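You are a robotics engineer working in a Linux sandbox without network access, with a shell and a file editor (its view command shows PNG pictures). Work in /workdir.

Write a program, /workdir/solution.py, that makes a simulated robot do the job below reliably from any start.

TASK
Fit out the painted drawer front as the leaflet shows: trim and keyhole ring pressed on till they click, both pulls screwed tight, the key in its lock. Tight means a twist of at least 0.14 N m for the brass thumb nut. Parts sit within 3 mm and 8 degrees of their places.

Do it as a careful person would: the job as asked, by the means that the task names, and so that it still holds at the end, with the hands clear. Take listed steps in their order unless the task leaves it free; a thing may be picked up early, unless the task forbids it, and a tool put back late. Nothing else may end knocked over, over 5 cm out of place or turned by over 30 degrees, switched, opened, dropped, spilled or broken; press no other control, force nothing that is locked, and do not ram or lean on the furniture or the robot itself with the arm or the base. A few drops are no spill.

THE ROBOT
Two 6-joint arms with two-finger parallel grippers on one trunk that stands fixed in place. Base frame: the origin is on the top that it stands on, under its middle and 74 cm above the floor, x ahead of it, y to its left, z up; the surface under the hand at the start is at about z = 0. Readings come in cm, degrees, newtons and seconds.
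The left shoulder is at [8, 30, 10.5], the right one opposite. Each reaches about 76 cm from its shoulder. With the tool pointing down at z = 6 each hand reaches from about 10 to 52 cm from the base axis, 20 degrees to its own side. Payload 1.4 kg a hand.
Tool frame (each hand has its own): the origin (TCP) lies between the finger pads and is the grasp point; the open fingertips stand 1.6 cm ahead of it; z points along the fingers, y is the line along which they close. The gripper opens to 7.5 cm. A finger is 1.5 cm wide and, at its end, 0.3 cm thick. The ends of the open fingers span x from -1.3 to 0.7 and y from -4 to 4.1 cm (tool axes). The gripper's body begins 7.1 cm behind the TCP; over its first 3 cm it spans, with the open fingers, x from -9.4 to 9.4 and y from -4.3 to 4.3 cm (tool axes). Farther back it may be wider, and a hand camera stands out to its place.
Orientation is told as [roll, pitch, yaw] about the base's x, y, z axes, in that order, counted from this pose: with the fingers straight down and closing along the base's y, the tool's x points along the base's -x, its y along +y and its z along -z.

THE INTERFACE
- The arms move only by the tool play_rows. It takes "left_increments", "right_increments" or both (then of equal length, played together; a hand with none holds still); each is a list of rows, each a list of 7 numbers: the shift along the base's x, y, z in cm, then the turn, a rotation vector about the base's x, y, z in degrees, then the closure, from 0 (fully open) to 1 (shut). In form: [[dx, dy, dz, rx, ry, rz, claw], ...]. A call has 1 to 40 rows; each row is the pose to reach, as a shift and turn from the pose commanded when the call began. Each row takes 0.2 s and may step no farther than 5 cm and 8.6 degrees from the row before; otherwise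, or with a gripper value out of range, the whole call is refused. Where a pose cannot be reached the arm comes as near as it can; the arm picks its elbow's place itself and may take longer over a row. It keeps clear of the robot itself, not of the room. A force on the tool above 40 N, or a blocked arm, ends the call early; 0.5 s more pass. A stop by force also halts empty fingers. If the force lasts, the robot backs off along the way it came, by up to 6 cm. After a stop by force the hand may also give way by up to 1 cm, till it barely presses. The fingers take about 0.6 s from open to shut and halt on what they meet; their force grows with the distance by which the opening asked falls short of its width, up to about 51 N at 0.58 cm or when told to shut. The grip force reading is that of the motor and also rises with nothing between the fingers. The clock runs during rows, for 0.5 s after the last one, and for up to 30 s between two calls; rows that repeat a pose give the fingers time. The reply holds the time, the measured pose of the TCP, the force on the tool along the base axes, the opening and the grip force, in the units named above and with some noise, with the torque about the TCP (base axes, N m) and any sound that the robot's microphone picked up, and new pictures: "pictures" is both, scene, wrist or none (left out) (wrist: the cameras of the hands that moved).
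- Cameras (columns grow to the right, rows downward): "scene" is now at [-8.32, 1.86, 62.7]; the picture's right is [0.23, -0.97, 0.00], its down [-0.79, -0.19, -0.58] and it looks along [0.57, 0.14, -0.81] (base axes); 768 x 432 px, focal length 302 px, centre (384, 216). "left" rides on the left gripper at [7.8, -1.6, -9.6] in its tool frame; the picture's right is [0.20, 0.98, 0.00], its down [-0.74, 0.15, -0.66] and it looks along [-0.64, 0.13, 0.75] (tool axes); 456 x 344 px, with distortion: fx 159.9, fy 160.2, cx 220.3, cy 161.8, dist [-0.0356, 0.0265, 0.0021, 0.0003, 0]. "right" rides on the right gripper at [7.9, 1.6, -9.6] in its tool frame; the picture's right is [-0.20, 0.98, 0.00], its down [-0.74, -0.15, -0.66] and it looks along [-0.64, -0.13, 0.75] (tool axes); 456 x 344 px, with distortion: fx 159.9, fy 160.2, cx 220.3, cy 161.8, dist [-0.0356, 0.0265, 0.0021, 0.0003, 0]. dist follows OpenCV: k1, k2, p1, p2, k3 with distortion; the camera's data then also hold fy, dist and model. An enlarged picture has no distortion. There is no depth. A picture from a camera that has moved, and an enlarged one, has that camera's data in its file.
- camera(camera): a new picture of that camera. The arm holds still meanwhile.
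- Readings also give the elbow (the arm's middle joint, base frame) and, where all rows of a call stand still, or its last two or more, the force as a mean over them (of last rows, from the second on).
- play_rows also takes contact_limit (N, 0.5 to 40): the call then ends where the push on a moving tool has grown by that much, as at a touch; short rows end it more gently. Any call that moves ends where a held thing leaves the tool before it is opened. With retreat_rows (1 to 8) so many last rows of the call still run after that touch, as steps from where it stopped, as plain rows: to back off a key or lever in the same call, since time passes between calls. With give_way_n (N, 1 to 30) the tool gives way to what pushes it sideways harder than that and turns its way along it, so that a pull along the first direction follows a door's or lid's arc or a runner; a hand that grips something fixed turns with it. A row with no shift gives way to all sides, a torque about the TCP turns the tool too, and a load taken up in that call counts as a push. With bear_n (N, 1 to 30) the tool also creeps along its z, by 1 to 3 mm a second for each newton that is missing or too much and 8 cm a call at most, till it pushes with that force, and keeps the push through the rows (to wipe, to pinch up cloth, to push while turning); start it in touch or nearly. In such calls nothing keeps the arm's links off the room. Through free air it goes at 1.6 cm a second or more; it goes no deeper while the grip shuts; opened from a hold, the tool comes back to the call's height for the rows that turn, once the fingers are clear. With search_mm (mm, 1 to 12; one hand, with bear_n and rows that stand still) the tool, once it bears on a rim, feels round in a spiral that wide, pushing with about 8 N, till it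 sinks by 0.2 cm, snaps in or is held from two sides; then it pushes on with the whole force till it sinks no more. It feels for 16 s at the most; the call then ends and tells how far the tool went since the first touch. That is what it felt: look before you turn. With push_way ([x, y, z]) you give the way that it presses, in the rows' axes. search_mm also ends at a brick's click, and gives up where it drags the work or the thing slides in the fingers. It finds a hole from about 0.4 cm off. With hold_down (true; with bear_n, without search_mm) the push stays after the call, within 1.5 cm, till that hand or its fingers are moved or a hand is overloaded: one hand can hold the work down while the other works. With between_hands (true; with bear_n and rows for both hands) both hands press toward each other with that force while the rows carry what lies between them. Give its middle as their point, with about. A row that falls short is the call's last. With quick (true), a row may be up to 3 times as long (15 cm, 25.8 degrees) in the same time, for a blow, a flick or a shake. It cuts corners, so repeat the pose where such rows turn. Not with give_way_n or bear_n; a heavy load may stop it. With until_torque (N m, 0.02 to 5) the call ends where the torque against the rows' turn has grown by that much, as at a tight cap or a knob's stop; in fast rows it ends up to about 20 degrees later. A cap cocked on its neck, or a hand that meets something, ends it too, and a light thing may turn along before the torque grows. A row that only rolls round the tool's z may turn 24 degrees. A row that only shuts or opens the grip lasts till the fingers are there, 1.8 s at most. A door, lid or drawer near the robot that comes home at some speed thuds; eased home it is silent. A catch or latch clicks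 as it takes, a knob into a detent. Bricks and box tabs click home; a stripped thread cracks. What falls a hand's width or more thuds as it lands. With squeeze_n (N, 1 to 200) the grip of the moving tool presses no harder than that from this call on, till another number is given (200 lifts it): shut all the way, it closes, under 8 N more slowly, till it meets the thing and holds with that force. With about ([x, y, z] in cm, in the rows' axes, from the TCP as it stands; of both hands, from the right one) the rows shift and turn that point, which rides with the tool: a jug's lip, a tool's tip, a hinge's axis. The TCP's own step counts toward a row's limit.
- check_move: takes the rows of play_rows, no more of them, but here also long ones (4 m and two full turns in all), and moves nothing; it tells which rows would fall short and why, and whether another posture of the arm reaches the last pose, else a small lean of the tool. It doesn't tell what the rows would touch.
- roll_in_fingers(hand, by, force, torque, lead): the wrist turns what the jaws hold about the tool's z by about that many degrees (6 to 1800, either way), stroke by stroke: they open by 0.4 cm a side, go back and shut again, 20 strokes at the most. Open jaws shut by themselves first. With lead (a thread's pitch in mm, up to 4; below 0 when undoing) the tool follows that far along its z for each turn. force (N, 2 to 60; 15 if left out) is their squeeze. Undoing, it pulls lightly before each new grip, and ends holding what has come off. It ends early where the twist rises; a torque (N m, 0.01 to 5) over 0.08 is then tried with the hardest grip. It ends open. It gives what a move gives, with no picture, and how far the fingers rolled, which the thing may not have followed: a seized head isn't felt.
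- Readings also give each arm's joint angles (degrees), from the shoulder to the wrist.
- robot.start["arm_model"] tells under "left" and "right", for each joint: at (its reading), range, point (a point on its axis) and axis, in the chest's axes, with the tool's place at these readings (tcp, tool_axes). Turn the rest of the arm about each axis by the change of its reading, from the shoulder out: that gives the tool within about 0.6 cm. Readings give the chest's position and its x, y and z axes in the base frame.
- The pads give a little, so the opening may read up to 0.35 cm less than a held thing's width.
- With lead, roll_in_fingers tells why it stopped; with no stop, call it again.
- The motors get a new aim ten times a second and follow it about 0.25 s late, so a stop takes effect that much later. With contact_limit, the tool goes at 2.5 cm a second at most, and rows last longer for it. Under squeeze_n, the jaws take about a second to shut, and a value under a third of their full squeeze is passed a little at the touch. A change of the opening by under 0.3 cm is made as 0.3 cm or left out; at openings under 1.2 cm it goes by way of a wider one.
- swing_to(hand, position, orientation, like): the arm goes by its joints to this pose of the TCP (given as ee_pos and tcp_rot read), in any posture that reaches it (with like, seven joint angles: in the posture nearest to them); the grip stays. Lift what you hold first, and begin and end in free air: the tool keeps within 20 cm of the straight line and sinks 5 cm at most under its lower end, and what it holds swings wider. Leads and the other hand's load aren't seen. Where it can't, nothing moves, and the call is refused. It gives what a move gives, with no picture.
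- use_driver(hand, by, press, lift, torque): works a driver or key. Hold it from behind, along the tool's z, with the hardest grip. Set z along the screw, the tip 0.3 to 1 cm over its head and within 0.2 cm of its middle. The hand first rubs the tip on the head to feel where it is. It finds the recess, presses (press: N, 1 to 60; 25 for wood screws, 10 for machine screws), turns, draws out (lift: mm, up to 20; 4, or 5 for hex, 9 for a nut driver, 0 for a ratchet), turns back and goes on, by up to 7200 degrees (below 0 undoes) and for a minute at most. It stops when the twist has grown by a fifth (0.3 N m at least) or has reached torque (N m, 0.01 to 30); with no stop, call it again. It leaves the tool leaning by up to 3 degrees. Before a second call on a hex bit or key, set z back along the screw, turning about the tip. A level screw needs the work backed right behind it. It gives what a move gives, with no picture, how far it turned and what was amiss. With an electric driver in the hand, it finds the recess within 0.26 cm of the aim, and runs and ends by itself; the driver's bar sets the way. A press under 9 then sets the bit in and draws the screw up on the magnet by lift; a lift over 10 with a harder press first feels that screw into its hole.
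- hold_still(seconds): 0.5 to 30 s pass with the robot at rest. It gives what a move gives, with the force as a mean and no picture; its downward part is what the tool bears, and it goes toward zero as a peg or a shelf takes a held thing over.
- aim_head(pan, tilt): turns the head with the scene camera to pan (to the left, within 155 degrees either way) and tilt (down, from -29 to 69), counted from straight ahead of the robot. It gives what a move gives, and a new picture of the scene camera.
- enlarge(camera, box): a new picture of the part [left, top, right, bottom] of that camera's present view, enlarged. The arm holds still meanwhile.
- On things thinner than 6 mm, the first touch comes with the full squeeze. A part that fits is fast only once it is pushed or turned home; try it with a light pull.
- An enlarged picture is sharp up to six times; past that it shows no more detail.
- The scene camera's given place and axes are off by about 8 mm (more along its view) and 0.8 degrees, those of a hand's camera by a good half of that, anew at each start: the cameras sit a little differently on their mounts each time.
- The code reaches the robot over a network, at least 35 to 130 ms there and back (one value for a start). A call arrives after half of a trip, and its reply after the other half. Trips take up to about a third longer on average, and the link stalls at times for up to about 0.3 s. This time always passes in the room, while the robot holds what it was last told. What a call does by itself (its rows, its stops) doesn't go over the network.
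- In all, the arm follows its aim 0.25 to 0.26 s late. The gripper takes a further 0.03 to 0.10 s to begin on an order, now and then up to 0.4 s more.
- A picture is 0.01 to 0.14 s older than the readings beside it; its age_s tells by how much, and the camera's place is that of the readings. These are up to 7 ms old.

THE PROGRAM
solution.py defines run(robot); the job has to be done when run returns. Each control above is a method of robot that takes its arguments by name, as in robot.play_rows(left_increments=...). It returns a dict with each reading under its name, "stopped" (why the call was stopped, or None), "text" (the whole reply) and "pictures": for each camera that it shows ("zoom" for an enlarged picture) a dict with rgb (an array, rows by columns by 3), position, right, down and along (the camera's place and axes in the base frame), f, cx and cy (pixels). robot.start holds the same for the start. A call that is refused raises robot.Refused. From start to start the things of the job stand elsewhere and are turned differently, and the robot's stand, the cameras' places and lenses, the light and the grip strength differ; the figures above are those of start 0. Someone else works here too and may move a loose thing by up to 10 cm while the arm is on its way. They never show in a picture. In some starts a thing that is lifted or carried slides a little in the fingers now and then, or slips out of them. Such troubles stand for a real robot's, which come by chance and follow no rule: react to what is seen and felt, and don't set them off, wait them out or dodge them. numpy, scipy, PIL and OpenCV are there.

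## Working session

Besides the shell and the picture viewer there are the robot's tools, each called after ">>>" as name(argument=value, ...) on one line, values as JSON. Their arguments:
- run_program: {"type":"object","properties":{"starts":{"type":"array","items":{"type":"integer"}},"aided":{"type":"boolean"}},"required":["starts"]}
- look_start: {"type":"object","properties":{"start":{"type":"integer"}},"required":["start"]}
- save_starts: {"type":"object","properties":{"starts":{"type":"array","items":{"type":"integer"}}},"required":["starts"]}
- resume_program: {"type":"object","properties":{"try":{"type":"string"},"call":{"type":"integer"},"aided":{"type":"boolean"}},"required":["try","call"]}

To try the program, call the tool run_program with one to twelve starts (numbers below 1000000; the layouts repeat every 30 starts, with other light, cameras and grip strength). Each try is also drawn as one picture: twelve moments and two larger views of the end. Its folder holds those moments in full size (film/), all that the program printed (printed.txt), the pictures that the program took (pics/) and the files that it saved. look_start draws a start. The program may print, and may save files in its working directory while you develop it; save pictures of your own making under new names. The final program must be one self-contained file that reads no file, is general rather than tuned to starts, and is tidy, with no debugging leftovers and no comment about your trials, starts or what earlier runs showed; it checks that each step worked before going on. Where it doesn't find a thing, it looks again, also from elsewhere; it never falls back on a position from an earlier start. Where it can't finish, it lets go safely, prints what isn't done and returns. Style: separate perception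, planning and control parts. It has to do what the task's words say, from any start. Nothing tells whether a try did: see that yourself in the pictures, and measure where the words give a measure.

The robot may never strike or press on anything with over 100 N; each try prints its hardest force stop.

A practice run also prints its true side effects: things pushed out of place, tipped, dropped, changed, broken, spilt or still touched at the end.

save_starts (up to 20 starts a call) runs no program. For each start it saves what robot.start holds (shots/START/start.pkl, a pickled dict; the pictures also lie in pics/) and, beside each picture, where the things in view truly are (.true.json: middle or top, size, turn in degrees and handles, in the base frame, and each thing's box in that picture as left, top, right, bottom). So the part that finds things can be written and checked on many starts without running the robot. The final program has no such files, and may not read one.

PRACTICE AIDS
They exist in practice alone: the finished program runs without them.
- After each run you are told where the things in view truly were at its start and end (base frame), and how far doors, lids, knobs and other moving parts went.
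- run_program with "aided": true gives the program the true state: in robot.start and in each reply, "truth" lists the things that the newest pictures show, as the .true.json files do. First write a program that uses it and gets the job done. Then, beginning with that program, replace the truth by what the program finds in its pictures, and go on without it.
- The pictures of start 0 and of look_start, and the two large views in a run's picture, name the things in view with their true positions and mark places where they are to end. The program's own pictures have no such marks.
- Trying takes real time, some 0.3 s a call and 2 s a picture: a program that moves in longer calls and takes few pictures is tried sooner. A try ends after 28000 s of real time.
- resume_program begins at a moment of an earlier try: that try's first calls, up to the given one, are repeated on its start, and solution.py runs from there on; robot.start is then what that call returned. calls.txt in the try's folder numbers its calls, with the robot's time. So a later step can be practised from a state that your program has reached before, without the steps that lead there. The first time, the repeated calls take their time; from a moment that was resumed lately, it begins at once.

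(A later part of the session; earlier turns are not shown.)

View /workdir/runs/002_start1/pics/000_scene.png

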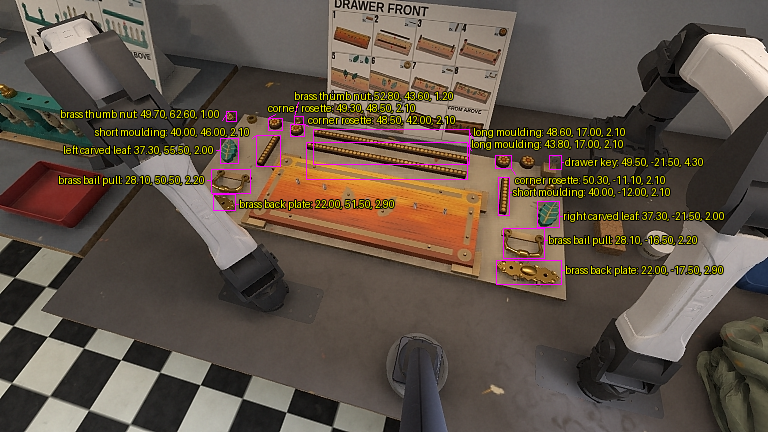

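```bash
cd /workdir; cat > solution.py <<'EOF'
import numpy as np
def run(robot):
    print(robot.start.get('truth'))
    r = robot.aim_head(pan=0, tilt=42)
    print(r['text'])
    for box in ([280,60,490,200],[290,70,390,135],[385,70,485,135],[290,130,390,195],[385,130,485,195]):
        r = robot.enlarge(camera='scene', box=box)
        print(r['text'], {k:(v if k!='rgb' else v.shape) for k,v in r['pictures']['zoom'].items()})
EOF
python3 - <<'EOF'
import json,glob
for s in range(20):
    seen={}
    t=json.load(open(f'/workdir/shots/{s}/pics/000_scene.true.json'))['things']
    print('---',s)
    for o in t: print('  ',o['name'],o['centre'],o['size'],o['yaw'],o['tilt'],o['foot_top_z'], {k:v for k,v in o.items() if k not in('name','centre','size','yaw','tilt','foot_top_z','box')} or '')
EOF
```

```text
--- 0
   brass back plate [22.0, 36.5, 2.9] [12.0, 3.8, 1.4] -90.0 0 [2.2, 3.7] 
   brass bail pull [28.1, 35.5, 2.2] [8.7, 5.9, 1.6] -90.0 0 [1.4, 3.0] 
   brass back plate [22.0, -32.5, 2.9] [12.0, 3.8, 1.4] -90.0 0 [2.2, 3.7] 
   brass bail pull [28.1, -31.5, 2.2] [8.7, 5.9, 1.6] -90.0 0 [1.4, 3.0] 
   drawer key [49.5, -36.5, 4.3] [2.4, 0.5, 5.8] -90.0 0 [1.4, 7.2] 
   long moulding [43.8, 2.0, 2.1] [40.0, 1.6, 1.4] -90.0 0 [1.4, 2.8] 
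   short moulding [40.0, 31.0, 2.1] [1.6, 10.0, 1.4] -90.0 0 [1.4, 2.8] 
   left carved leaf [35.6, 39.8, 2.0] [4.1, 6.7, 1.3] 154.0 0 [1.4, 2.7] 
   corner rosette [42.9, 25.6, 2.1] [3.4, 3.4, 1.4] 111.0 0 [1.4, 2.9] 
   corner rosette [49.3, 33.5, 2.1] [3.4, 3.4, 1.4] -90.0 0 [1.4, 2.9] 
   brass thumb nut [44.5, 35.5, 2.6] [2.2, 2.2, 2.4] 90.0 0 [1.4, 3.8] 
   brass thumb nut [27.9, 46.6, 1.1] [2.2, 2.2, 2.4] 173.0 90 [-0.3, 2.4] 
   long moulding [48.6, 2.0, 2.1] [40.0, 1.6, 1.4] -90.0 0 [1.4, 2.8] 
   short moulding [14.6, -20.5, 0.7] [1.6, 10.0, 1.4] -170.0 0 [0.0, 1.4] 
   right carved leaf [38.1, -38.1, 2.0] [4.1, 6.7, 1.3] -33.0 0 [1.4, 2.7] 
   corner rosette [44.0, -24.0, 2.1] [3.4, 3.4, 1.4] 53.0 0 [1.4, 2.9] 
--- 1
   brass back plate [22.0, 51.5, 2.9] [12.0, 3.8, 1.4] -90.0 0 [2.2, 3.7] 
   brass bail pull [28.1, 50.5, 2.2] [8.7, 5.9, 1.6] -90.0 0 [1.4, 3.0] 
   brass back plate [22.0, -17.5, 2.9] [12.0, 3.8, 1.4] -90.0 0 [2.2, 3.7] 
   brass bail pull [28.1, -16.5, 2.2] [8.7, 5.9, 1.6] -90.0 0 [1.4, 3.0] 
   drawer key [49.5, -21.5, 4.3] [2.4, 0.5, 5.8] -90.0 0 [1.4, 7.2] 
   long moulding [43.8, 17.0, 2.1] [40.0, 1.6, 1.4] -90.0 0 [1.4, 2.8] 
   short moulding [40.0, 46.0, 2.1] [1.6, 10.0, 1.4] -90.0 0 [1.4, 2.8] 
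   left carved leaf [37.3, 55.5, 2.0] [4.1, 6.7, 1.3] -90.0 0 [1.4, 2.7] 
   corner rosette [48.5, 42.0, 2.1] [3.4, 3.4, 1.4] -90.0 0 [1.4, 2.9] 
   corner rosette [49.3, 48.5, 2.1] [3.4, 3.4, 1.4] -90.0 0 [1.4, 2.9] 
   brass thumb nut [52.8, 43.6, 1.2] [2.2, 2.2, 2.4] -164.0 0 [0.0, 2.4] 
   brass thumb nut [49.7, 62.6, 1.0] [2.2, 2.2, 2.4] 36.0 120 [-0.7, 2.6] 
   long moulding [48.6, 17.0, 2.1] [40.0, 1.6, 1.4] -90.0 0 [1.4, 2.8] 
   short moulding [40.0, -12.0, 2.1] [1.6, 10.0, 1.4] -90.0 0 [1.4, 2.8] 
   right carved leaf [37.3, -21.5, 2.0] [4.1, 6.7, 1.3] -90.0 0 [1.4, 2.7] 
   corner rosette [50.3, -11.1, 2.1] [3.4, 3.4, 1.4] -79.0 0 [1.4, 2.9] 
--- 2
   brass back plate [17.0, 41.5, 2.9] [12.0, 3.8, 1.4] -90.0 0 [2.2, 3.7] 
   brass bail pull [23.1, 40.5, 2.2] [8.7, 5.9, 1.6] -90.0 0 [1.4, 3.0] 
   brass back plate [17.0, -27.5, 2.9] [12.0, 3.8, 1.4] -90.0 0 [2.2, 3.7] 
   brass bail pull [23.1, -26.5, 2.2] [8.7, 5.9, 1.6] -90.0 0 [1.4, 3.0] 
   drawer key [44.5, -31.5, 4.3] [2.4, 0.5, 5.8] -90.0 0 [1.4, 7.2] 
   long moulding [38.8, 7.0, 2.1] [40.0, 1.6, 1.4] -90.0 0 [1.4, 2.8] 
   short moulding [35.0, 36.0, 2.1] [1.6, 10.0, 1.4] -90.0 0 [1.4, 2.8] 
   left carved leaf [32.3, 45.5, 2.0] [4.1, 6.7, 1.3] -90.0 0 [1.4, 2.7] 
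   corner rosette [43.5, 32.0, 2.1] [3.4, 3.4, 1.4] -90.0 0 [1.4, 2.9] 
   corner rosette [44.3, 38.5, 2.1] [3.4, 3.4, 1.4] -90.0 0 [1.4, 2.9] 
   brass thumb nut [38.8, 51.6, 1.1] [2.2, 2.2, 2.4] 3.0 90 [-0.3, 2.4] 
   brass thumb nut [37.8, 32.5, 2.6] [2.2, 2.2, 2.4] -104.0 0 [1.4, 3.8] 
   long moulding [43.6, 7.0, 2.1] [40.0, 1.6, 1.4] -90.0 0 [1.4, 2.8] 
   short moulding [35.0, -22.0, 2.1] [1.6, 10.0, 1.4] -90.0 0 [1.4, 2.8] 
   right carved leaf [32.2, -33.2, 2.0] [4.1, 6.7, 1.3] -52.0 0 [1.4, 2.7] 
   corner rosette [46.0, -19.4, 2.1] [3.4, 3.4, 1.4] -6.0 0 [1.4, 2.9] 
--- 3
   brass back plate [22.0, 46.5, 2.9] [12.0, 3.8, 1.4] -90.0 0 [2.2, 3.7] 
   brass bail pull [28.1, 45.5, 2.2] [8.7, 5.9, 1.6] -90.0 0 [1.4, 3.0] 
   brass back plate [22.0, -22.5, 2.9] [12.0, 3.8, 1.4] -90.0 0 [2.2, 3.7] 
   brass bail pull [28.1, -21.5, 2.2] [8.7, 5.9, 1.6] -90.0 0 [1.4, 3.0] 
   drawer key [49.5, -26.5, 4.3] [2.4, 0.5, 5.8] -90.0 0 [1.4, 7.2] 
   long moulding [43.8, 12.0, 2.1] [40.0, 1.6, 1.4] -90.0 0 [1.4, 2.8] 
   short moulding [40.0, 41.0, 2.1] [1.6, 10.0, 1.4] -90.0 0 [1.4, 2.8] 
   left carved leaf [37.3, 50.5, 2.0] [4.1, 6.7, 1.3] -90.0 0 [1.4, 2.7] 
   corner rosette [47.6, 36.5, 2.1] [3.4, 3.4, 1.4] -162.0 0 [1.4, 2.9] 
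   corner rosette [41.5, 36.3, 2.1] [3.4, 3.4, 1.4] 171.0 0 [1.4, 2.9] 
   brass thumb nut [38.0, 44.6, 2.6] [2.2, 2.2, 2.4] -82.0 0 [1.4, 3.8] 
   brass thumb nut [44.3, 55.2, 1.2] [2.2, 2.2, 2.4] -101.0 0 [0.0, 2.4] 
   long moulding [48.6, 12.0, 2.1] [40.0, 1.6, 1.4] -90.0 0 [1.4, 2.8] 
   short moulding [40.0, -17.0, 2.1] [1.6, 10.0, 1.4] -90.0 0 [1.4, 2.8] 
   right carved leaf [38.1, -24.6, 2.0] [4.1, 6.7, 1.3] 75.0 0 [1.4, 2.7] 
   corner rosette [50.6, -13.6, 2.1] [3.4, 3.4, 1.4] -74.0 0 [1.4, 2.9] 
--- 4
   brass back plate [22.0, 56.5, 2.9] [12.0, 3.8, 1.4] -90.0 0 [2.2, 3.7] 
   brass bail pull [28.1, 55.5, 2.2] [8.7, 5.9, 1.6] -90.0 0 [1.4, 3.0] 
   brass back plate [22.0, -12.5, 2.9] [12.0, 3.8, 1.4] -90.0 0 [2.2, 3.7] 
   brass bail pull [28.1, -11.5, 2.2] [8.7, 5.9, 1.6] -90.0 0 [1.4, 3.0] 
   drawer key [49.5, -16.5, 4.3] [2.4, 0.5, 5.8] -90.0 0 [1.4, 7.2] 
   long moulding [43.8, 22.0, 2.1] [40.0, 1.6, 1.4] -90.0 0 [1.4, 2.8] 
   short moulding [40.0, 51.0, 2.1] [1.6, 10.0, 1.4] -90.0 0 [1.4, 2.8] 
   left carved leaf [37.3, 60.5, 2.0] [4.1, 6.7, 1.3] -90.0 0 [1.4, 2.7] 
   corner rosette [48.5, 47.0, 2.1] [3.4, 3.4, 1.4] -90.0 0 [1.4, 2.9] 
   corner rosette [49.3, 53.5, 2.1] [3.4, 3.4, 1.4] -90.0 0 [1.4, 2.9] 
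   brass thumb nut [44.5, 55.5, 2.6] [2.2, 2.2, 2.4] 90.0 0 [1.4, 3.8] 
   brass thumb nut [46.8, 67.0, 0.9] [2.2, 2.2, 2.4] -121.0 120 [-0.8, 2.7] 
   long moulding [48.6, 22.0, 2.1] [40.0, 1.6, 1.4] -90.0 0 [1.4, 2.8] 
   short moulding [40.0, -7.0, 2.1] [1.6, 10.0, 1.4] -90.0 0 [1.4, 2.8] 
   right carved leaf [36.0, -15.3, 2.0] [4.1, 6.7, 1.3] 103.0 0 [1.4, 2.7] 
   corner rosette [49.5, -2.6, 2.1] [3.4, 3.4, 1.4] -157.0 0 [1.4, 2.9] 
--- 5
   brass back plate [22.0, 16.5, 2.9] [12.0, 3.8, 1.4] -90.0 0 [2.2, 3.7] 
   brass bail pull [28.1, 15.5, 2.2] [8.7, 5.9, 1.6] -90.0 0 [1.4, 3.0] 
   brass back plate [22.0, -52.5, 2.9] [12.0, 3.8, 1.4] -90.0 0 [2.2, 3.7] 
   brass bail pull [28.1, -51.5, 2.2] [8.7, 5.9, 1.6] -90.0 0 [1.4, 3.0] 
   drawer key [49.5, -56.5, 4.3] [2.4, 0.5, 5.8] -90.0 0 [1.4, 7.2] 
   long moulding [43.8, -18.0, 2.1] [40.0, 1.6, 1.4] -90.0 0 [1.4, 2.8] 
   short moulding [40.0, 11.0, 2.1] [1.6, 10.0, 1.4] -90.0 0 [1.4, 2.8] 
   left carved leaf [37.3, 20.5, 2.0] [4.1, 6.7, 1.3] -90.0 0 [1.4, 2.7] 
   corner rosette [48.5, 7.0, 2.1] [3.4, 3.4, 1.4] -90.0 0 [1.4, 2.9] 
   corner rosette [49.3, 13.5, 2.1] [3.4, 3.4, 1.4] -90.0 0 [1.4, 2.9] 
   brass thumb nut [54.1, 26.6, 1.1] [2.2, 2.2, 2.4] -164.0 90 [-0.3, 2.4] 
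   brass thumb nut [29.8, 25.4, 1.2] [2.2, 2.2, 2.4] 51.0 0 [0.0, 2.4] 
   long moulding [48.6, -18.0, 2.1] [40.0, 1.6, 1.4] -90.0 0 [1.4, 2.8] 
   short moulding [15.4, -54.7, 1.4] [1.6, 10.0, 1.4] 146.0 12 [0.0, 2.8] 
   right carved leaf [37.8, -58.4, 2.0] [4.1, 6.7, 1.3] 29.0 0 [1.4, 2.7] 
   corner rosette [48.5, -43.0, 2.1] [3.4, 3.4, 1.4] -90.0 0 [1.4, 2.9] 
--- 6
   brass back plate [22.0, 56.5, 2.9] [12.0, 3.8, 1.4] -90.0 0 [2.2, 3.7] 
   brass bail pull [28.1, 55.5, 2.2] [8.7, 5.9, 1.6] -90.0 0 [1.4, 3.0] 
   brass back plate [22.0, -12.5, 2.9] [12.0, 3.8, 1.4] -90.0 0 [2.2, 3.7] 
   brass bail pull [28.1, -11.5, 2.2] [8.7, 5.9, 1.6] -90.0 0 [1.4, 3.0] 
   drawer key [49.5, -16.5, 4.3] [2.4, 0.5, 5.8] -90.0 0 [1.4, 7.2] 
   long moulding [43.8, 22.0, 2.1] [40.0, 1.6, 1.4] -90.0 0 [1.4, 2.8] 
   short moulding [40.0, 51.0, 2.1] [1.6, 10.0, 1.4] -90.0 0 [1.4, 2.8] 
   left carved leaf [37.3, 60.5, 2.0] [4.1, 6.7, 1.3] -90.0 0 [1.4, 2.7] 
   corner rosette [48.5, 47.0, 2.1] [3.4, 3.4, 1.4] -90.0 0 [1.4, 2.9] 
   corner rosette [49.3, 53.5, 2.1] [3.4, 3.4, 1.4] -90.0 0 [1.4, 2.9] 
   brass thumb nut [49.1, 65.2, 1.2] [2.2, 2.2, 2.4] 153.0 0 [0.0, 2.4] 
   brass thumb nut [41.1, 46.7, 2.6] [2.2, 2.2, 2.4] 164.0 0 [1.4, 3.8] 
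   long moulding [48.6, 22.0, 2.1] [40.0, 1.6, 1.4] -90.0 0 [1.4, 2.8] 
   short moulding [40.0, -7.0, 2.1] [1.6, 10.0, 1.4] -90.0 0 [1.4, 2.8] 
   right carved leaf [37.3, -16.5, 2.0] [4.1, 6.7, 1.3] -90.0 0 [1.4, 2.7] 
   corner rosette [43.8, -2.4, 2.1] [3.4, 3.4, 1.4] -42.0 0 [1.4, 2.9] 
--- 7
   brass back plate [22.0, 46.5, 2.9] [12.0, 3.8, 1.4] -90.0 0 [2.2, 3.7] 
   brass bail pull [28.1, 45.5, 2.2] [8.7, 5.9, 1.6] -90.0 0 [1.4, 3.0] 
   brass back plate [22.0, -22.5, 2.9] [12.0, 3.8, 1.4] -90.0 0 [2.2, 3.7] 
   brass bail pull [28.1, -21.5, 2.2] [8.7, 5.9, 1.6] -90.0 0 [1.4, 3.0] 
   drawer key [49.5, -26.5, 4.3] [2.4, 0.5, 5.8] -90.0 0 [1.4, 7.2] 
   long moulding [43.8, 12.0, 2.1] [40.0, 1.6, 1.4] -90.0 0 [1.4, 2.8] 
   short moulding [40.0, 41.0, 2.1] [1.6, 10.0, 1.4] -90.0 0 [1.4, 2.8] 
   left carved leaf [36.9, 52.0, 2.0] [4.1, 6.7, 1.3] 52.0 0 [1.4, 2.7] 
   corner rosette [45.1, 36.2, 2.1] [3.4, 3.4, 1.4] 95.0 0 [1.4, 2.9] 
   corner rosette [50.2, 44.7, 2.1] [3.4, 3.4, 1.4] -69.0 0 [1.4, 2.9] 
   brass thumb nut [53.9, 38.8, 1.1] [2.2, 2.2, 2.4] -93.0 90 [-0.3, 2.4] 
   brass thumb nut [44.5, 51.0, 2.6] [2.2, 2.2, 2.4] 90.0 0 [1.4, 3.8] 
   long moulding [48.6, 12.0, 2.1] [40.0, 1.6, 1.4] -90.0 0 [1.4, 2.8] 
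   short moulding [40.0, -17.0, 2.1] [1.6, 10.0, 1.4] -90.0 0 [1.4, 2.8] 
   right carved leaf [37.3, -26.5, 2.0] [4.1, 6.7, 1.3] -90.0 0 [1.4, 2.7] 
   corner rosette [48.5, -13.0, 2.1] [3.4, 3.4, 1.4] -90.0 0 [1.4, 2.9] 
--- 8
   brass back plate [22.0, 36.5, 2.9] [12.0, 3.8, 1.4] -90.0 0 [2.2, 3.7] 
   brass bail pull [28.1, 35.5, 2.2] [8.7, 5.9, 1.6] -90.0 0 [1.4, 3.0] 
   brass back plate [22.0, -32.5, 2.9] [12.0, 3.8, 1.4] -90.0 0 [2.2, 3.7] 
   brass bail pull [28.1, -31.5, 2.2] [8.7, 5.9, 1.6] -90.0 0 [1.4, 3.0] 
   drawer key [49.5, -36.5, 4.3] [2.4, 0.5, 5.8] -90.0 0 [1.4, 7.2] 
   long moulding [43.8, 2.0, 2.1] [40.0, 1.6, 1.4] -90.0 0 [1.4, 2.8] 
   short moulding [40.0, 31.0, 2.1] [1.6, 10.0, 1.4] -90.0 0 [1.4, 2.8] 
   left carved leaf [37.3, 40.5, 2.0] [4.1, 6.7, 1.3] -90.0 0 [1.4, 2.7] 
   corner rosette [48.5, 27.0, 2.1] [3.4, 3.4, 1.4] -90.0 0 [1.4, 2.9] 
   corner rosette [49.3, 33.5, 2.1] [3.4, 3.4, 1.4] -90.0 0 [1.4, 2.9] 
   brass thumb nut [50.2, 45.3, 1.2] [2.2, 2.2, 2.4] 27.0 0 [0.0, 2.4] 
   long moulding [48.6, 2.0, 2.1] [40.0, 1.6, 1.4] -90.0 0 [1.4, 2.8] 
   short moulding [40.0, -27.0, 2.1] [1.6, 10.0, 1.4] -90.0 0 [1.4, 2.8] 
   right carved leaf [37.3, -36.5, 2.0] [4.1, 6.7, 1.3] -90.0 0 [1.4, 2.7] 
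   corner rosette [48.5, -23.0, 2.1] [3.4, 3.4, 1.4] -90.0 0 [1.4, 2.9] 
   corner rosette [49.3, -29.5, 2.1] [3.4, 3.4, 1.4] -90.0 0 [1.4, 2.9] 
--- 9
   brass back plate [17.0, 41.5, 2.9] [12.0, 3.8, 1.4] -90.0 0 [2.2, 3.7] 
   brass bail pull [23.1, 40.5, 2.2] [8.7, 5.9, 1.6] -90.0 0 [1.4, 3.0] 
   brass back plate [17.0, -27.5, 2.9] [12.0, 3.8, 1.4] -90.0 0 [2.2, 3.7] 
   brass bail pull [23.1, -26.5, 2.2] [8.7, 5.9, 1.6] -90.0 0 [1.4, 3.0] 
   drawer key [44.5, -31.5, 4.3] [2.4, 0.5, 5.8] -90.0 0 [1.4, 7.2] 
   long moulding [38.8, 7.0, 2.1] [40.0, 1.6, 1.4] -90.0 0 [1.4, 2.8] 
   short moulding [35.0, 36.0, 2.1] [1.6, 10.0, 1.4] -90.0 0 [1.4, 2.8] 
   left carved leaf [32.3, 45.5, 2.0] [4.1, 6.7, 1.3] -90.0 0 [1.4, 2.7] 
   corner rosette [43.5, 32.0, 2.1] [3.4, 3.4, 1.4] -90.0 0 [1.4, 2.9] 
   corner rosette [39.0, 41.1, 2.1] [3.4, 3.4, 1.4] 91.0 0 [1.4, 2.9] 
   brass thumb nut [44.3, 50.2, 1.2] [2.2, 2.2, 2.4] -65.0 0 [0.0, 2.4] 
   brass thumb nut [39.5, 46.0, 2.6] [2.2, 2.2, 2.4] 90.0 0 [1.4, 3.8] 
   long moulding [43.6, 7.0, 2.1] [40.0, 1.6, 1.4] -90.0 0 [1.4, 2.8] 
   short moulding [35.0, -22.0, 2.1] [1.6, 10.0, 1.4] -90.0 0 [1.4, 2.8] 
   right carved leaf [30.7, -31.9, 2.0] [4.1, 6.7, 1.3] 169.0 0 [1.4, 2.7] 
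   corner rosette [43.5, -18.0, 2.1] [3.4, 3.4, 1.4] -90.0 0 [1.4, 2.9] 
--- 10
   brass back plate [17.0, 46.5, 2.9] [12.0, 3.8, 1.4] -90.0 0 [2.2, 3.7] 
   brass bail pull [23.1, 45.5, 2.2] [8.7, 5.9, 1.6] -90.0 0 [1.4, 3.0] 
   brass back plate [17.0, -22.5, 2.9] [12.0, 3.8, 1.4] -90.0 0 [2.2, 3.7] 
   brass bail pull [23.1, -21.5, 2.2] [8.7, 5.9, 1.6] -90.0 0 [1.4, 3.0] 
   drawer key [44.5, -26.5, 4.3] [2.4, 0.5, 5.8] -90.0 0 [1.4, 7.2] 
   long moulding [38.8, 12.0, 2.1] [40.0, 1.6, 1.4] -90.0 0 [1.4, 2.8] 
   short moulding [35.0, 41.0, 2.1] [1.6, 10.0, 1.4] -90.0 0 [1.4, 2.8] 
   left carved leaf [32.3, 50.5, 2.0] [4.1, 6.7, 1.3] -90.0 0 [1.4, 2.7] 
   corner rosette [43.5, 37.0, 2.1] [3.4, 3.4, 1.4] -90.0 0 [1.4, 2.9] 
   corner rosette [45.4, 45.0, 2.1] [3.4, 3.4, 1.4] 175.0 0 [1.4, 2.9] 
   brass thumb nut [46.5, 55.4, 1.1] [2.2, 2.2, 2.4] 169.0 90 [-0.3, 2.4] 
   brass thumb nut [39.1, 46.8, 2.6] [2.2, 2.2, 2.4] 57.0 0 [1.4, 3.8] 
   long moulding [43.6, 12.0, 2.1] [40.0, 1.6, 1.4] -90.0 0 [1.4, 2.8] 
   short moulding [32.9, -16.3, 2.1] [1.6, 10.0, 1.4] 103.0 0 [1.4, 2.8] 
   right carved leaf [32.3, -26.5, 2.0] [4.1, 6.7, 1.3] -90.0 0 [1.4, 2.7] 
   corner rosette [43.5, -13.0, 2.1] [3.4, 3.4, 1.4] -90.0 0 [1.4, 2.9] 
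--- 11
   brass back plate [22.0, 51.5, 2.9] [12.0, 3.8, 1.4] -90.0 0 [2.2, 3.7] 
   brass bail pull [28.1, 50.5, 2.2] [8.7, 5.9, 1.6] -90.0 0 [1.4, 3.0] 
   brass back plate [22.0, -17.5, 2.9] [12.0, 3.8, 1.4] -90.0 0 [2.2, 3.7] 
   brass bail pull [28.1, -16.5, 2.2] [8.7, 5.9, 1.6] -90.0 0 [1.4, 3.0] 
   drawer key [49.5, -21.5, 4.3] [2.4, 0.5, 5.8] -90.0 0 [1.4, 7.2] 
   long moulding [43.8, 17.0, 2.1] [40.0, 1.6, 1.4] -90.0 0 [1.4, 2.8] 
   short moulding [40.0, 46.0, 2.1] [1.6, 10.0, 1.4] -90.0 0 [1.4, 2.8] 
   left carved leaf [37.3, 55.5, 2.0] [4.1, 6.7, 1.3] -90.0 0 [1.4, 2.7] 
   corner rosette [56.1, 42.8, 0.7] [3.4, 3.4, 1.4] 139.0 180 [0.0, 1.5] 
   corner rosette [49.3, 48.5, 2.1] [3.4, 3.4, 1.4] -90.0 0 [1.4, 2.9] 
   brass thumb nut [56.8, 60.1, 0.9] [2.2, 2.2, 2.4] -91.0 120 [-0.8, 2.7] 
   brass thumb nut [44.3, 60.3, 1.2] [2.2, 2.2, 2.4] -10.0 0 [0.0, 2.4] 
   long moulding [48.6, 17.0, 2.1] [40.0, 1.6, 1.4] -90.0 0 [1.4, 2.8] 
   short moulding [38.9, -11.8, 2.1] [1.6, 10.0, 1.4] 67.0 0 [1.4, 2.8] 
   right carved leaf [36.8, -22.9, 2.0] [4.1, 6.7, 1.3] 153.0 0 [1.4, 2.7] 
   corner rosette [48.0, -6.6, 2.1] [3.4, 3.4, 1.4] 125.0 0 [1.4, 2.9] 
--- 12
   brass back plate [22.0, 36.5, 2.9] [12.0, 3.8, 1.4] -90.0 0 [2.2, 3.7] 
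   brass bail pull [28.1, 35.5, 2.2] [8.7, 5.9, 1.6] -90.0 0 [1.4, 3.0] 
   brass back plate [22.0, -32.5, 2.9] [12.0, 3.8, 1.4] -90.0 0 [2.2, 3.7] 
   brass bail pull [28.1, -31.5, 2.2] [8.7, 5.9, 1.6] -90.0 0 [1.4, 3.0] 
   drawer key [49.5, -36.5, 4.3] [2.4, 0.5, 5.8] -90.0 0 [1.4, 7.2] 
   long moulding [43.8, 2.0, 2.1] [40.0, 1.6, 1.4] -90.0 0 [1.4, 2.8] 
   short moulding [40.0, 31.0, 2.1] [1.6, 10.0, 1.4] -90.0 0 [1.4, 2.8] 
   left carved leaf [37.3, 40.5, 2.0] [4.1, 6.7, 1.3] -90.0 0 [1.4, 2.7] 
   corner rosette [48.5, 27.0, 2.1] [3.4, 3.4, 1.4] -90.0 0 [1.4, 2.9] 
   corner rosette [49.3, 33.5, 2.1] [3.4, 3.4, 1.4] -90.0 0 [1.4, 2.9] 
   brass thumb nut [31.0, 49.4, 1.0] [2.2, 2.2, 2.4] -166.0 120 [-0.7, 2.6] 
   brass thumb nut [44.5, 41.0, 2.6] [2.2, 2.2, 2.4] 90.0 0 [1.4, 3.8] 
   long moulding [48.6, 2.0, 2.1] [40.0, 1.6, 1.4] -90.0 0 [1.4, 2.8] 
   short moulding [17.0, -27.4, 0.7] [1.6, 10.0, 1.4] 177.0 0 [0.0, 1.4] 
   right carved leaf [37.3, -36.5, 2.0] [4.1, 6.7, 1.3] -90.0 0 [1.4, 2.7] 
   corner rosette [44.1, -25.7, 2.1] [3.4, 3.4, 1.4] 102.0 0 [1.4, 2.9] 
--- 13
   brass back plate [22.0, 46.5, 2.9] [12.0, 3.8, 1.4] -90.0 0 [2.2, 3.7] 
   brass bail pull [28.1, 45.5, 2.2] [8.7, 5.9, 1.6] -90.0 0 [1.4, 3.0] 
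   brass back plate [22.0, -22.5, 2.9] [12.0, 3.8, 1.4] -90.0 0 [2.2, 3.7] 
   brass bail pull [28.1, -21.5, 2.2] [8.7, 5.9, 1.6] -90.0 0 [1.4, 3.0] 
   drawer key [49.5, -26.5, 4.3] [2.4, 0.5, 5.8] -90.0 0 [1.4, 7.2] 
   long moulding [43.8, 12.0, 2.1] [40.0, 1.6, 1.4] -90.0 0 [1.4, 2.8] 
   short moulding [40.0, 41.0, 2.1] [1.6, 10.0, 1.4] -90.0 0 [1.4, 2.8] 
   left carved leaf [37.3, 50.5, 2.0] [4.1, 6.7, 1.3] -90.0 0 [1.4, 2.7] 
   corner rosette [48.5, 37.0, 2.1] [3.4, 3.4, 1.4] -90.0 0 [1.4, 2.9] 
   corner rosette [49.3, 43.5, 2.1] [3.4, 3.4, 1.4] -90.0 0 [1.4, 2.9] 
   brass thumb nut [44.5, 45.5, 2.6] [2.2, 2.2, 2.4] 90.0 0 [1.4, 3.8] 
   brass thumb nut [30.2, 57.0, 0.9] [2.2, 2.2, 2.4] 16.0 120 [-0.8, 2.7] 
   long moulding [48.6, 12.0, 2.1] [40.0, 1.6, 1.4] -90.0 0 [1.4, 2.8] 
   short moulding [40.0, -17.0, 2.1] [1.6, 10.0, 1.4] -90.0 0 [1.4, 2.8] 
   right carved leaf [37.3, -26.5, 2.0] [4.1, 6.7, 1.3] -90.0 0 [1.4, 2.7] 
   corner rosette [50.3, -14.4, 2.1] [3.4, 3.4, 1.4] -39.0 0 [1.4, 2.9] 
--- 14
   brass back plate [22.0, 36.5, 2.9] [12.0, 3.8, 1.4] -90.0 0 [2.2, 3.7] 
   brass bail pull [28.1, 35.5, 2.2] [8.7, 5.9, 1.6] -90.0 0 [1.4, 3.0] 
   brass back plate [22.0, -32.5, 2.9] [12.0, 3.8, 1.4] -90.0 0 [2.2, 3.7] 
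   brass bail pull [28.1, -31.5, 2.2] [8.7, 5.9, 1.6] -90.0 0 [1.4, 3.0] 
   drawer key [49.5, -36.5, 4.3] [2.4, 0.5, 5.8] -90.0 0 [1.4, 7.2] 
   long moulding [43.8, 2.0, 2.1] [40.0, 1.6, 1.4] -90.0 0 [1.4, 2.8] 
   short moulding [46.7, 33.8, 2.1] [1.6, 10.0, 1.4] 67.0 0 [1.4, 2.8] 
   left carved leaf [37.3, 40.5, 2.0] [4.1, 6.7, 1.3] -90.0 0 [1.4, 2.7] 
   corner rosette [48.5, 27.0, 2.1] [3.4, 3.4, 1.4] -90.0 0 [1.4, 2.9] 
   corner rosette [28.8, 43.7, 2.1] [3.4, 3.4, 1.4] -113.0 0 [1.4, 2.9] 
   brass thumb nut [47.8, 46.7, 1.1] [2.2, 2.2, 2.4] 1.0 90 [-0.3, 2.4] 
   long moulding [48.6, 2.0, 2.1] [40.0, 1.6, 1.4] -90.0 0 [1.4, 2.8] 
   short moulding [37.8, -30.0, 2.1] [1.6, 10.0, 1.4] -114.0 0 [1.4, 2.8] 
   right carved leaf [37.3, -36.5, 2.0] [4.1, 6.7, 1.3] -90.0 0 [1.4, 2.7] 
   corner rosette [45.8, -22.1, 2.1] [3.4, 3.4, 1.4] 159.0 0 [1.4, 2.9] 
   corner rosette [52.6, -30.0, 1.5] [3.4, 3.4, 1.4] 164.0 35 [-0.2, 3.3] 
--- 15
   brass back plate [22.0, 36.5, 2.9] [12.0, 3.8, 1.4] -90.0 0 [2.2, 3.7] 
   brass bail pull [28.1, 35.5, 2.2] [8.7, 5.9, 1.6] -90.0 0 [1.4, 3.0] 
   brass back plate [22.0, -32.5, 2.9] [12.0, 3.8, 1.4] -90.0 0 [2.2, 3.7] 
   brass bail pull [28.1, -31.5, 2.2] [8.7, 5.9, 1.6] -90.0 0 [1.4, 3.0] 
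   drawer key [49.5, -36.5, 4.3] [2.4, 0.5, 5.8] -90.0 0 [1.4, 7.2] 
   long moulding [43.8, 2.0, 2.1] [40.0, 1.6, 1.4] -90.0 0 [1.4, 2.8] 
   short moulding [40.0, 31.0, 2.1] [1.6, 10.0, 1.4] -90.0 0 [1.4, 2.8] 
   left carved leaf [37.3, 40.5, 2.0] [4.1, 6.7, 1.3] -90.0 0 [1.4, 2.7] 
   corner rosette [49.5, 44.9, 1.6] [3.4, 3.4, 1.4] -109.0 38 [-0.3, 3.4] 
   corner rosette [42.3, 25.8, 2.1] [3.4, 3.4, 1.4] 154.0 0 [1.4, 2.9] 
   brass thumb nut [44.5, 35.5, 2.6] [2.2, 2.2, 2.4] 90.0 0 [1.4, 3.8] 
   brass thumb nut [48.5, 28.2, 2.6] [2.2, 2.2, 2.4] 27.0 0 [1.4, 3.8] 
   long moulding [48.6, 2.0, 2.1] [40.0, 1.6, 1.4] -90.0 0 [1.4, 2.8] 
   short moulding [14.7, -14.6, 0.7] [1.6, 10.0, 1.4] 177.0 0 [0.0, 1.4] 
   right carved leaf [35.4, -37.0, 2.0] [4.1, 6.7, 1.3] -170.0 0 [1.4, 2.7] 
   corner rosette [48.5, -23.0, 2.1] [3.4, 3.4, 1.4] -90.0 0 [1.4, 2.9] 
--- 16
   brass back plate [22.0, 46.5, 2.9] [12.0, 3.8, 1.4] -90.0 0 [2.2, 3.7] 
   brass bail pull [28.1, 45.5, 2.2] [8.7, 5.9, 1.6] -90.0 0 [1.4, 3.0] 
   brass back plate [22.0, -22.5, 2.9] [12.0, 3.8, 1.4] -90.0 0 [2.2, 3.7] 
   brass bail pull [28.1, -21.5, 2.2] [8.7, 5.9, 1.6] -90.0 0 [1.4, 3.0] 
   drawer key [49.5, -26.5, 4.3] [2.4, 0.5, 5.8] -90.0 0 [1.4, 7.2] 
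   long moulding [43.8, 12.0, 2.1] [40.0, 1.6, 1.4] -90.0 0 [1.4, 2.8] 
   short moulding [40.0, 41.0, 2.1] [1.6, 10.0, 1.4] -90.0 0 [1.4, 2.8] 
   left carved leaf [36.7, 48.5, 2.0] [4.1, 6.7, 1.3] -131.0 0 [1.4, 2.7] 
   corner rosette [44.6, 36.1, 2.1] [3.4, 3.4, 1.4] -70.0 0 [1.4, 2.9] 
   corner rosette [52.4, 54.2, 1.6] [3.4, 3.4, 1.4] 95.0 39 [-0.3, 3.5] 
   brass thumb nut [44.5, 45.5, 2.6] [2.2, 2.2, 2.4] 90.0 0 [1.4, 3.8] 
   brass thumb nut [28.3, 57.5, 0.9] [2.2, 2.2, 2.4] -134.0 120 [-0.8, 2.7] 
   long moulding [48.6, 12.0, 2.1] [40.0, 1.6, 1.4] -90.0 0 [1.4, 2.8] 
   short moulding [40.0, -17.0, 2.1] [1.6, 10.0, 1.4] -90.0 0 [1.4, 2.8] 
   right carved leaf [37.3, -26.5, 2.0] [4.1, 6.7, 1.3] -90.0 0 [1.4, 2.7] 
   corner rosette [50.1, -31.0, 1.6] [3.4, 3.4, 1.4] 56.0 35 [-0.3, 3.5] 
--- 17
   brass back plate [22.0, 56.5, 2.9] [12.0, 3.8, 1.4] -90.0 0 [2.2, 3.7] 
   brass bail pull [28.1, 55.5, 2.2] [8.7, 5.9, 1.6] -90.0 0 [1.4, 3.0] 
   brass back plate [22.0, -12.5, 2.9] [12.0, 3.8, 1.4] -90.0 0 [2.2, 3.7] 
   brass bail pull [28.1, -11.5, 2.2] [8.7, 5.9, 1.6] -90.0 0 [1.4, 3.0] 
   drawer key [49.5, -16.5, 4.3] [2.4, 0.5, 5.8] -90.0 0 [1.4, 7.2] 
   long moulding [43.8, 22.0, 2.1] [40.0, 1.6, 1.4] -90.0 0 [1.4, 2.8] 
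   short moulding [40.0, 51.0, 2.1] [1.6, 10.0, 1.4] -90.0 0 [1.4, 2.8] 
   left carved leaf [37.3, 60.5, 2.0] [4.1, 6.7, 1.3] -90.0 0 [1.4, 2.7] 
   corner rosette [50.6, 48.3, 2.1] [3.4, 3.4, 1.4] 171.0 0 [1.4, 2.9] 
   corner rosette [50.9, 54.0, 2.1] [3.4, 3.4, 1.4] -75.0 0 [1.4, 2.9] 
   brass thumb nut [51.7, 66.5, 1.1] [2.2, 2.2, 2.4] -180.0 90 [-0.3, 2.4] 
   brass thumb nut [40.4, 55.3, 2.6] [2.2, 2.2, 2.4] 68.0 0 [1.4, 3.8] 
   long moulding [49.5, 23.9, 2.1] [40.0, 1.6, 1.4] 96.0 0 [1.4, 2.8] 
   short moulding [12.5, -8.1, 0.7] [1.6, 10.0, 1.4] 94.0 0 [0.0, 1.4] 
   right carved leaf [37.3, -16.5, 2.0] [4.1, 6.7, 1.3] -90.0 0 [1.4, 2.7] 
   corner rosette [48.5, -3.0, 2.1] [3.4, 3.4, 1.4] -90.0 0 [1.4, 2.9] 
--- 18
   brass back plate [17.0, 46.5, 2.9] [12.0, 3.8, 1.4] -90.0 0 [2.2, 3.7] 
   brass bail pull [23.1, 45.5, 2.2] [8.7, 5.9, 1.6] -90.0 0 [1.4, 3.0] 
   brass back plate [17.0, -22.5, 2.9] [12.0, 3.8, 1.4] -90.0 0 [2.2, 3.7] 
   brass bail pull [23.1, -21.5, 2.2] [8.7, 5.9, 1.6] -90.0 0 [1.4, 3.0] 
   drawer key [44.5, -26.5, 4.3] [2.4, 0.5, 5.8] -90.0 0 [1.4, 7.2] 
   long moulding [38.8, 12.0, 2.1] [40.0, 1.6, 1.4] -90.0 0 [1.4, 2.8] 
   short moulding [35.0, 41.0, 2.1] [1.6, 10.0, 1.4] -90.0 0 [1.4, 2.8] 
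   left carved leaf [32.3, 50.5, 2.0] [4.1, 6.7, 1.3] -90.0 0 [1.4, 2.7] 
   corner rosette [40.6, 37.1, 2.1] [3.4, 3.4, 1.4] -1.0 0 [1.4, 2.9] 
   corner rosette [44.3, 43.5, 2.1] [3.4, 3.4, 1.4] -90.0 0 [1.4, 2.9] 
   brass thumb nut [45.5, 38.8, 2.6] [2.2, 2.2, 2.4] -142.0 0 [1.4, 3.8] 
   brass thumb nut [23.3, 57.0, 0.9] [2.2, 2.2, 2.4] 28.0 120 [-1.0, 2.9] 
   long moulding [43.6, 12.0, 2.1] [40.0, 1.6, 1.4] -90.0 0 [1.4, 2.8] 
   short moulding [35.0, -17.0, 2.1] [1.6, 10.0, 1.4] -90.0 0 [1.4, 2.8] 
   right carved leaf [32.3, -26.5, 2.0] [4.1, 6.7, 1.3] -90.0 0 [1.4, 2.7] 
   corner rosette [43.5, -13.0, 2.1] [3.4, 3.4, 1.4] -90.0 0 [1.4, 2.9] 
--- 19
   brass back plate [22.0, 51.5, 2.9] [12.0, 3.8, 1.4] -90.0 0 [2.2, 3.7] 
   brass bail pull [28.1, 50.5, 2.2] [8.7, 5.9, 1.6] -90.0 0 [1.4, 3.0] 
   brass back plate [22.0, -17.5, 2.9] [12.0, 3.8, 1.4] -90.0 0 [2.2, 3.7] 
   brass bail pull [28.1, -16.5, 2.2] [8.7, 5.9, 1.6] -90.0 0 [1.4, 3.0] 
   drawer key [49.5, -21.5, 4.3] [2.4, 0.5, 5.8] -90.0 0 [1.4, 7.2] 
   long moulding [43.8, 17.0, 2.1] [40.0, 1.6, 1.4] -90.0 0 [1.4, 2.8] 
   short moulding [40.0, 46.0, 2.1] [1.6, 10.0, 1.4] -90.0 0 [1.4, 2.8] 
   left carved leaf [36.6, 54.9, 2.0] [4.1, 6.7, 1.3] -126.0 0 [1.4, 2.7] 
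   corner rosette [48.5, 42.0, 2.1] [3.4, 3.4, 1.4] -90.0 0 [1.4, 2.9] 
   corner rosette [49.3, 48.5, 2.1] [3.4, 3.4, 1.4] -90.0 0 [1.4, 2.9] 
   brass thumb nut [44.5, 50.5, 2.6] [2.2, 2.2, 2.4] 90.0 0 [1.4, 3.8] 
   brass thumb nut [44.5, 56.0, 2.6] [2.2, 2.2, 2.4] 90.0 0 [1.4, 3.8] 
   long moulding [48.6, 17.0, 2.1] [40.0, 1.6, 1.4] -90.0 0 [1.4, 2.8] 
   short moulding [40.0, -12.0, 2.1] [1.6, 10.0, 1.4] -90.0 0 [1.4, 2.8] 
   right carved leaf [37.3, -21.5, 2.0] [4.1, 6.7, 1.3] -90.0 0 [1.4, 2.7] 
   corner rosette [49.3, -7.2, 2.1] [3.4, 3.4, 1.4] -28.0 0 [1.4, 2.9] 
```

>>> run_program(starts=[0], aided=true)

```text
start 0: the program ran to its end; ended at 2 s after 6 calls; force stops 0; side effects: none; picture: runs/003_start0/film.png
truly, at the start (base frame, cm): brass back plate middle [22.0, 36.5, 2.9], turned -90.0 degrees; brass bail pull middle [28.1, 35.5, 2.2], turned -90.0 degrees; brass back plate middle [22.0, -32.5, 2.9], turned -90.0 degrees; brass bail pull middle [28.1, -31.5, 2.2], turned -90.0 degrees; drawer key middle [49.5, -36.5, 4.3], turned -90.0 degrees; long moulding middle [43.8, 2.0, 2.1], turned -90.0 degrees; short moulding middle [40.0, 31.0, 2.1], turned -90.0 degrees; left carved leaf middle [35.6, 39.8, 2.0], turned 154.0 degrees; corner rosette middle [42.9, 25.6, 2.1], turned 111.0 degrees; corner rosette middle [49.3, 33.5, 2.1], turned -90.0 degrees; brass thumb nut middle [44.5, 35.5, 2.6], turned 90.0 degrees; brass thumb nut middle [27.9, 46.6, 1.1], turned 173.0 degrees; long moulding middle [48.6, 2.0, 2.1], turned -90.0 degrees; short moulding middle [14.6, -20.5, 0.7], turned -170.0 degrees; right carved leaf middle [38.1, -38.1, 2.0], turned -33.0 degrees; corner rosette middle [44.0, -24.0, 2.1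], turned 53.0 degrees
truly, at the end (base frame, cm): brass back plate middle [22.0, 36.5, 2.9], turned -90.0 degrees; brass bail pull middle [28.1, 35.5, 2.2], turned -90.0 degrees; brass back plate middle [22.0, -32.5, 2.9], turned -90.0 degrees; brass bail pull middle [28.1, -31.5, 2.2], turned -90.0 degrees; drawer key middle [49.5, -36.5, 4.3], turned -90.0 degrees; long moulding middle [43.8, 2.0, 2.1], turned -90.0 degrees; short moulding middle [40.0, 31.0, 2.1], turned -90.0 degrees; left carved leaf middle [35.6, 39.8, 2.0], turned 154.0 degrees; corner rosette middle [42.9, 25.6, 2.1], turned 111.0 degrees; corner rosette middle [49.3, 33.5, 2.1], turned -90.0 degrees; brass thumb nut middle [44.5, 35.5, 2.6], turned 90.0 degrees; brass thumb nut middle [27.9, 46.6, 1.1], turned 173.0 degrees; long moulding middle [48.6, 2.0, 2.1], turned -90.0 degrees; short moulding middle [14.6, -20.5, 0.7], turned -170.0 degrees; right carved leaf middle [38.1, -38.1, 2.0], turned -33.0 degrees; corner rosette middle [44.0, -24.0, 2.1], turned 53.0 degrees
 'centre': [38.1, -38.1, 2.0], 'size': [4.1, 6.7, 1.3], 'yaw': -33.0, 'tilt': 0, 'foot_top_z': [1.4, 2.7]}, {'name': 'corner rosette', 'centre': [44.0, -24.0, 2.1], 'size': [3.4, 3.4, 1.4], 'yaw': 53.0, 'tilt': 0, 'foot_top_z': [1.4, 2.9]}]
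t: 1.2
left_ee_pos: [39.85, 29.62, 11.23]
left_tcp_rot: [-0.4, 0.9, 0.0]
left_contact_force: [-1.0, 0.4, -0.5]
left_moment: [0.0, 0.03, -0.03]
left_finger_gap: 7.5
left_grasp_force: 0.0
left_joint angles: [0.4, 25.6, 0.0, 76.2, 79.1, 89.6, 0.4]
left_elbow: [19.39, 29.9, 34.3]
right_ee_pos: [39.79, -29.67, 11.92]
right_tcp_rot: [0.2, 1.9, -0.1]
right_contact_force: [0.1, 1.0, 0.4]
right_moment: [-0.01, -0.02, -0.03]
right_finger_gap: 7.5
right_grasp_force: 0.2
right_joint angles: [0.4, 26.6, 0.0, 73.3, 82.0, 89.8, 0.5]
right_elbow: [19.78, -29.93, 34.1]
chest position: [0.02, -0.0, 10.49]
chest axes: [[1.0, 0.0, 0.0], [0.0, 1.0, 0.0], [0.0, 0.0, 1.0]]
head pan, tilt: [-0.1, 41.9]
3.09 times; it has an f, cx and cy of its own {'position': array([-6.850e+00, -1.000e-02,  6.454e+01]), 'right': array([-0.0013, -1.    ,  0.    ]), 'down': array([-0.668 ,  0.0008, -0.7441]), 'along': array([ 0.7441, -0.0009, -0.668 ]), 'f': 931.5, 'cx': 380.9, 'cy': 481.4, 'age_s': 0.017, 'rgb': (432, 768, 3)}
6.65 times; it has an f, cx and cy of its own {'position': array([-6.850e+00, -1.000e-02,  6.454e+01]), 'right': array([-0.0013, -1.    ,  0.    ]), 'down': array([-0.668 ,  0.0009, -0.7442]), 'along': array([ 0.7442, -0.001 , -0.668 ]), 'f': 2006.3, 'cx': 676.4, 'cy': 970.3, 'age_s': 0.044, 'rgb': (432, 768, 3)}
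6.65 times; it has an f, cx and cy of its own {'position': array([-6.850e+00, -1.000e-02,  6.455e+01]), 'right': array([-0.0013, -1.    ,  0.    ]), 'down': array([-0.668 ,  0.0009, -0.7442]), 'along': array([ 0.7442, -0.001 , -0.668 ]), 'f': 2006.3, 'cx': 45.0, 'cy': 970.3, 'age_s': 0.037, 'rgb': (432, 768, 3)}
6.65 times; it has an f, cx and cy of its own {'position': array([-6.850e+00, -1.000e-02,  6.455e+01]), 'right': array([-0.0013, -1.    ,  0.    ]), 'down': array([-0.668 ,  0.0009, -0.7442]), 'along': array([ 0.7442, -0.001 , -0.668 ]), 'f': 2006.3, 'cx': 676.4, 'cy': 571.6, 'age_s': 0.03, 'rgb': (432, 768, 3)}
6.65 times; it has an f, cx and cy of its own {'position': array([-6.850e+00, -1.000e-02,  6.455e+01]), 'right': array([-0.0013, -1.    ,  0.    ]), 'down': array([-0.668 ,  0.0009, -0.7442]), 'along': array([ 0.7442, -0.001 , -0.668 ]), 'f': 2006.3, 'cx': 45.0, 'cy': 571.6, 'age_s': 0.023, 'rgb': (432, 768, 3)}
```

```bash
cd /workdir; ls -R runs/003_start0; cat runs/003_start0/calls.txt
```

```text
runs/003_start0:
calls.txt
film
film.png
pics
printed.txt
solution.py

runs/003_start0/film:
00_0s.png
01_0s.png
02_0s.png
03_1s.png
04_1s.png
05_1s.png
06_1s.png
07_1s.png
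08_1s.png
09_2s.png
10_2s.png
11_2s.png

runs/003_start0/pics:
000_left.json
000_left.png
000_right.json
000_right.png
000_scene.json
000_scene.png
001_scene.json
001_scene.png
002_zoom.json
002_zoom.png
003_zoom.json
003_zoom.png
004_zoom.json
004_zoom.png
005_zoom.json
005_zoom.png
006_zoom.json
006_zoom.png
1 1.2 s aim_head
2 1.3 s enlarge
3 1.3 s enlarge
4 1.4 s enlarge
5 1.4 s enlarge
6 1.5 s enlarge
```

View /workdir/runs/003_start0/film.png

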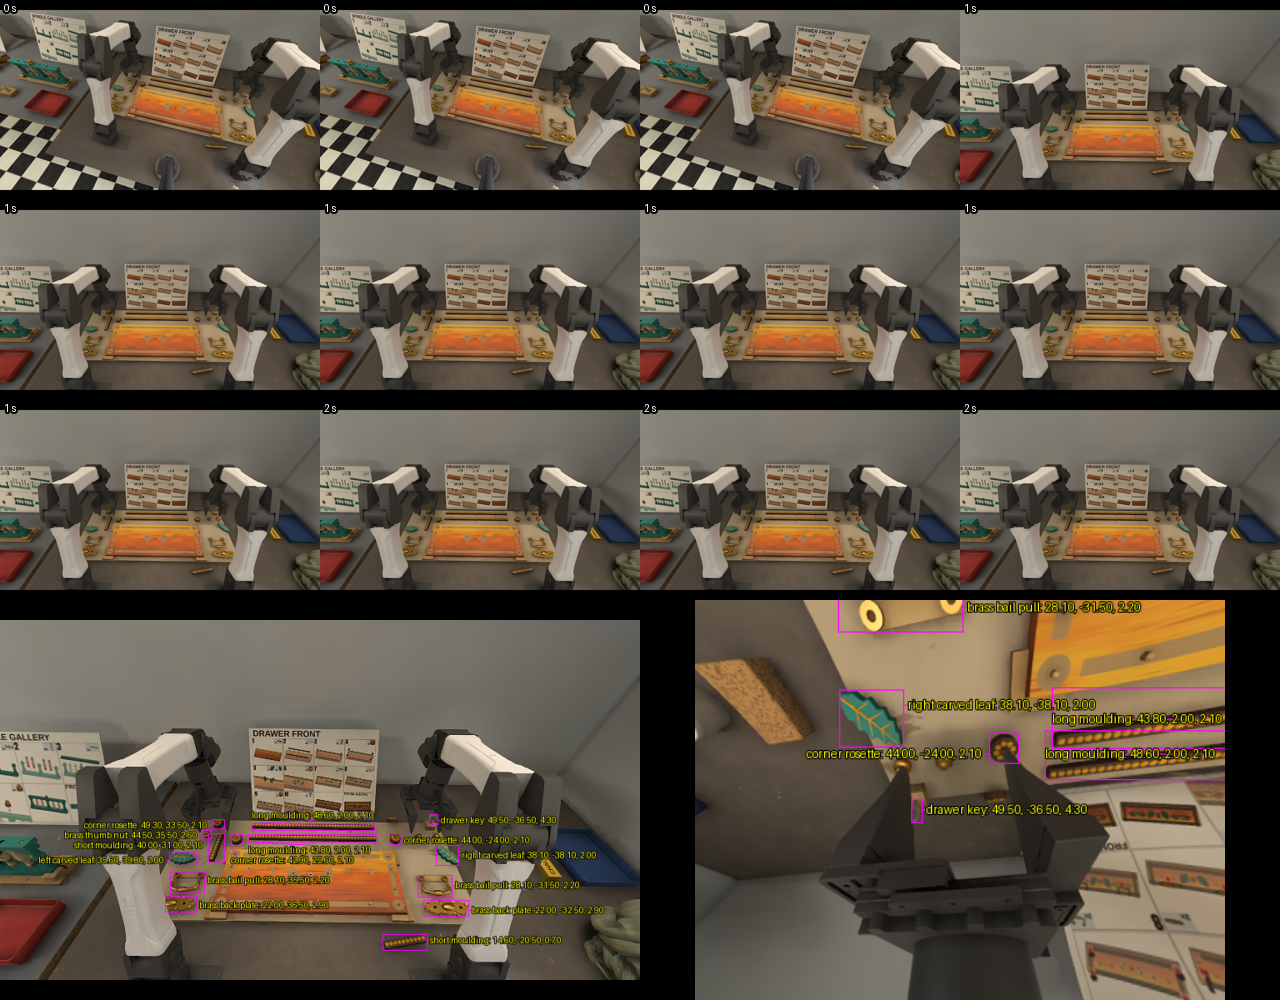

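```bash
cd /workdir; cat > solution.py <<'EOF'
import numpy as np
def run(robot):
    r = robot.aim_head(pan=0, tilt=42)
    for box in ([290,125,465,245],[295,140,380,180],[375,140,460,180],[295,175,380,215],[375,175,460,215],[295,205,380,245],[375,205,460,245]):
        r = robot.enlarge(camera='scene', box=box)
    r = robot.aim_head(pan=0, tilt=60)
    for box in ([230,120,530,290],[250,170,380,260],[380,170,510,260],[170,130,300,260],[470,130,600,260]):
        r = robot.enlarge(camera='scene', box=box)
EOF
```

```text
(no output)
```

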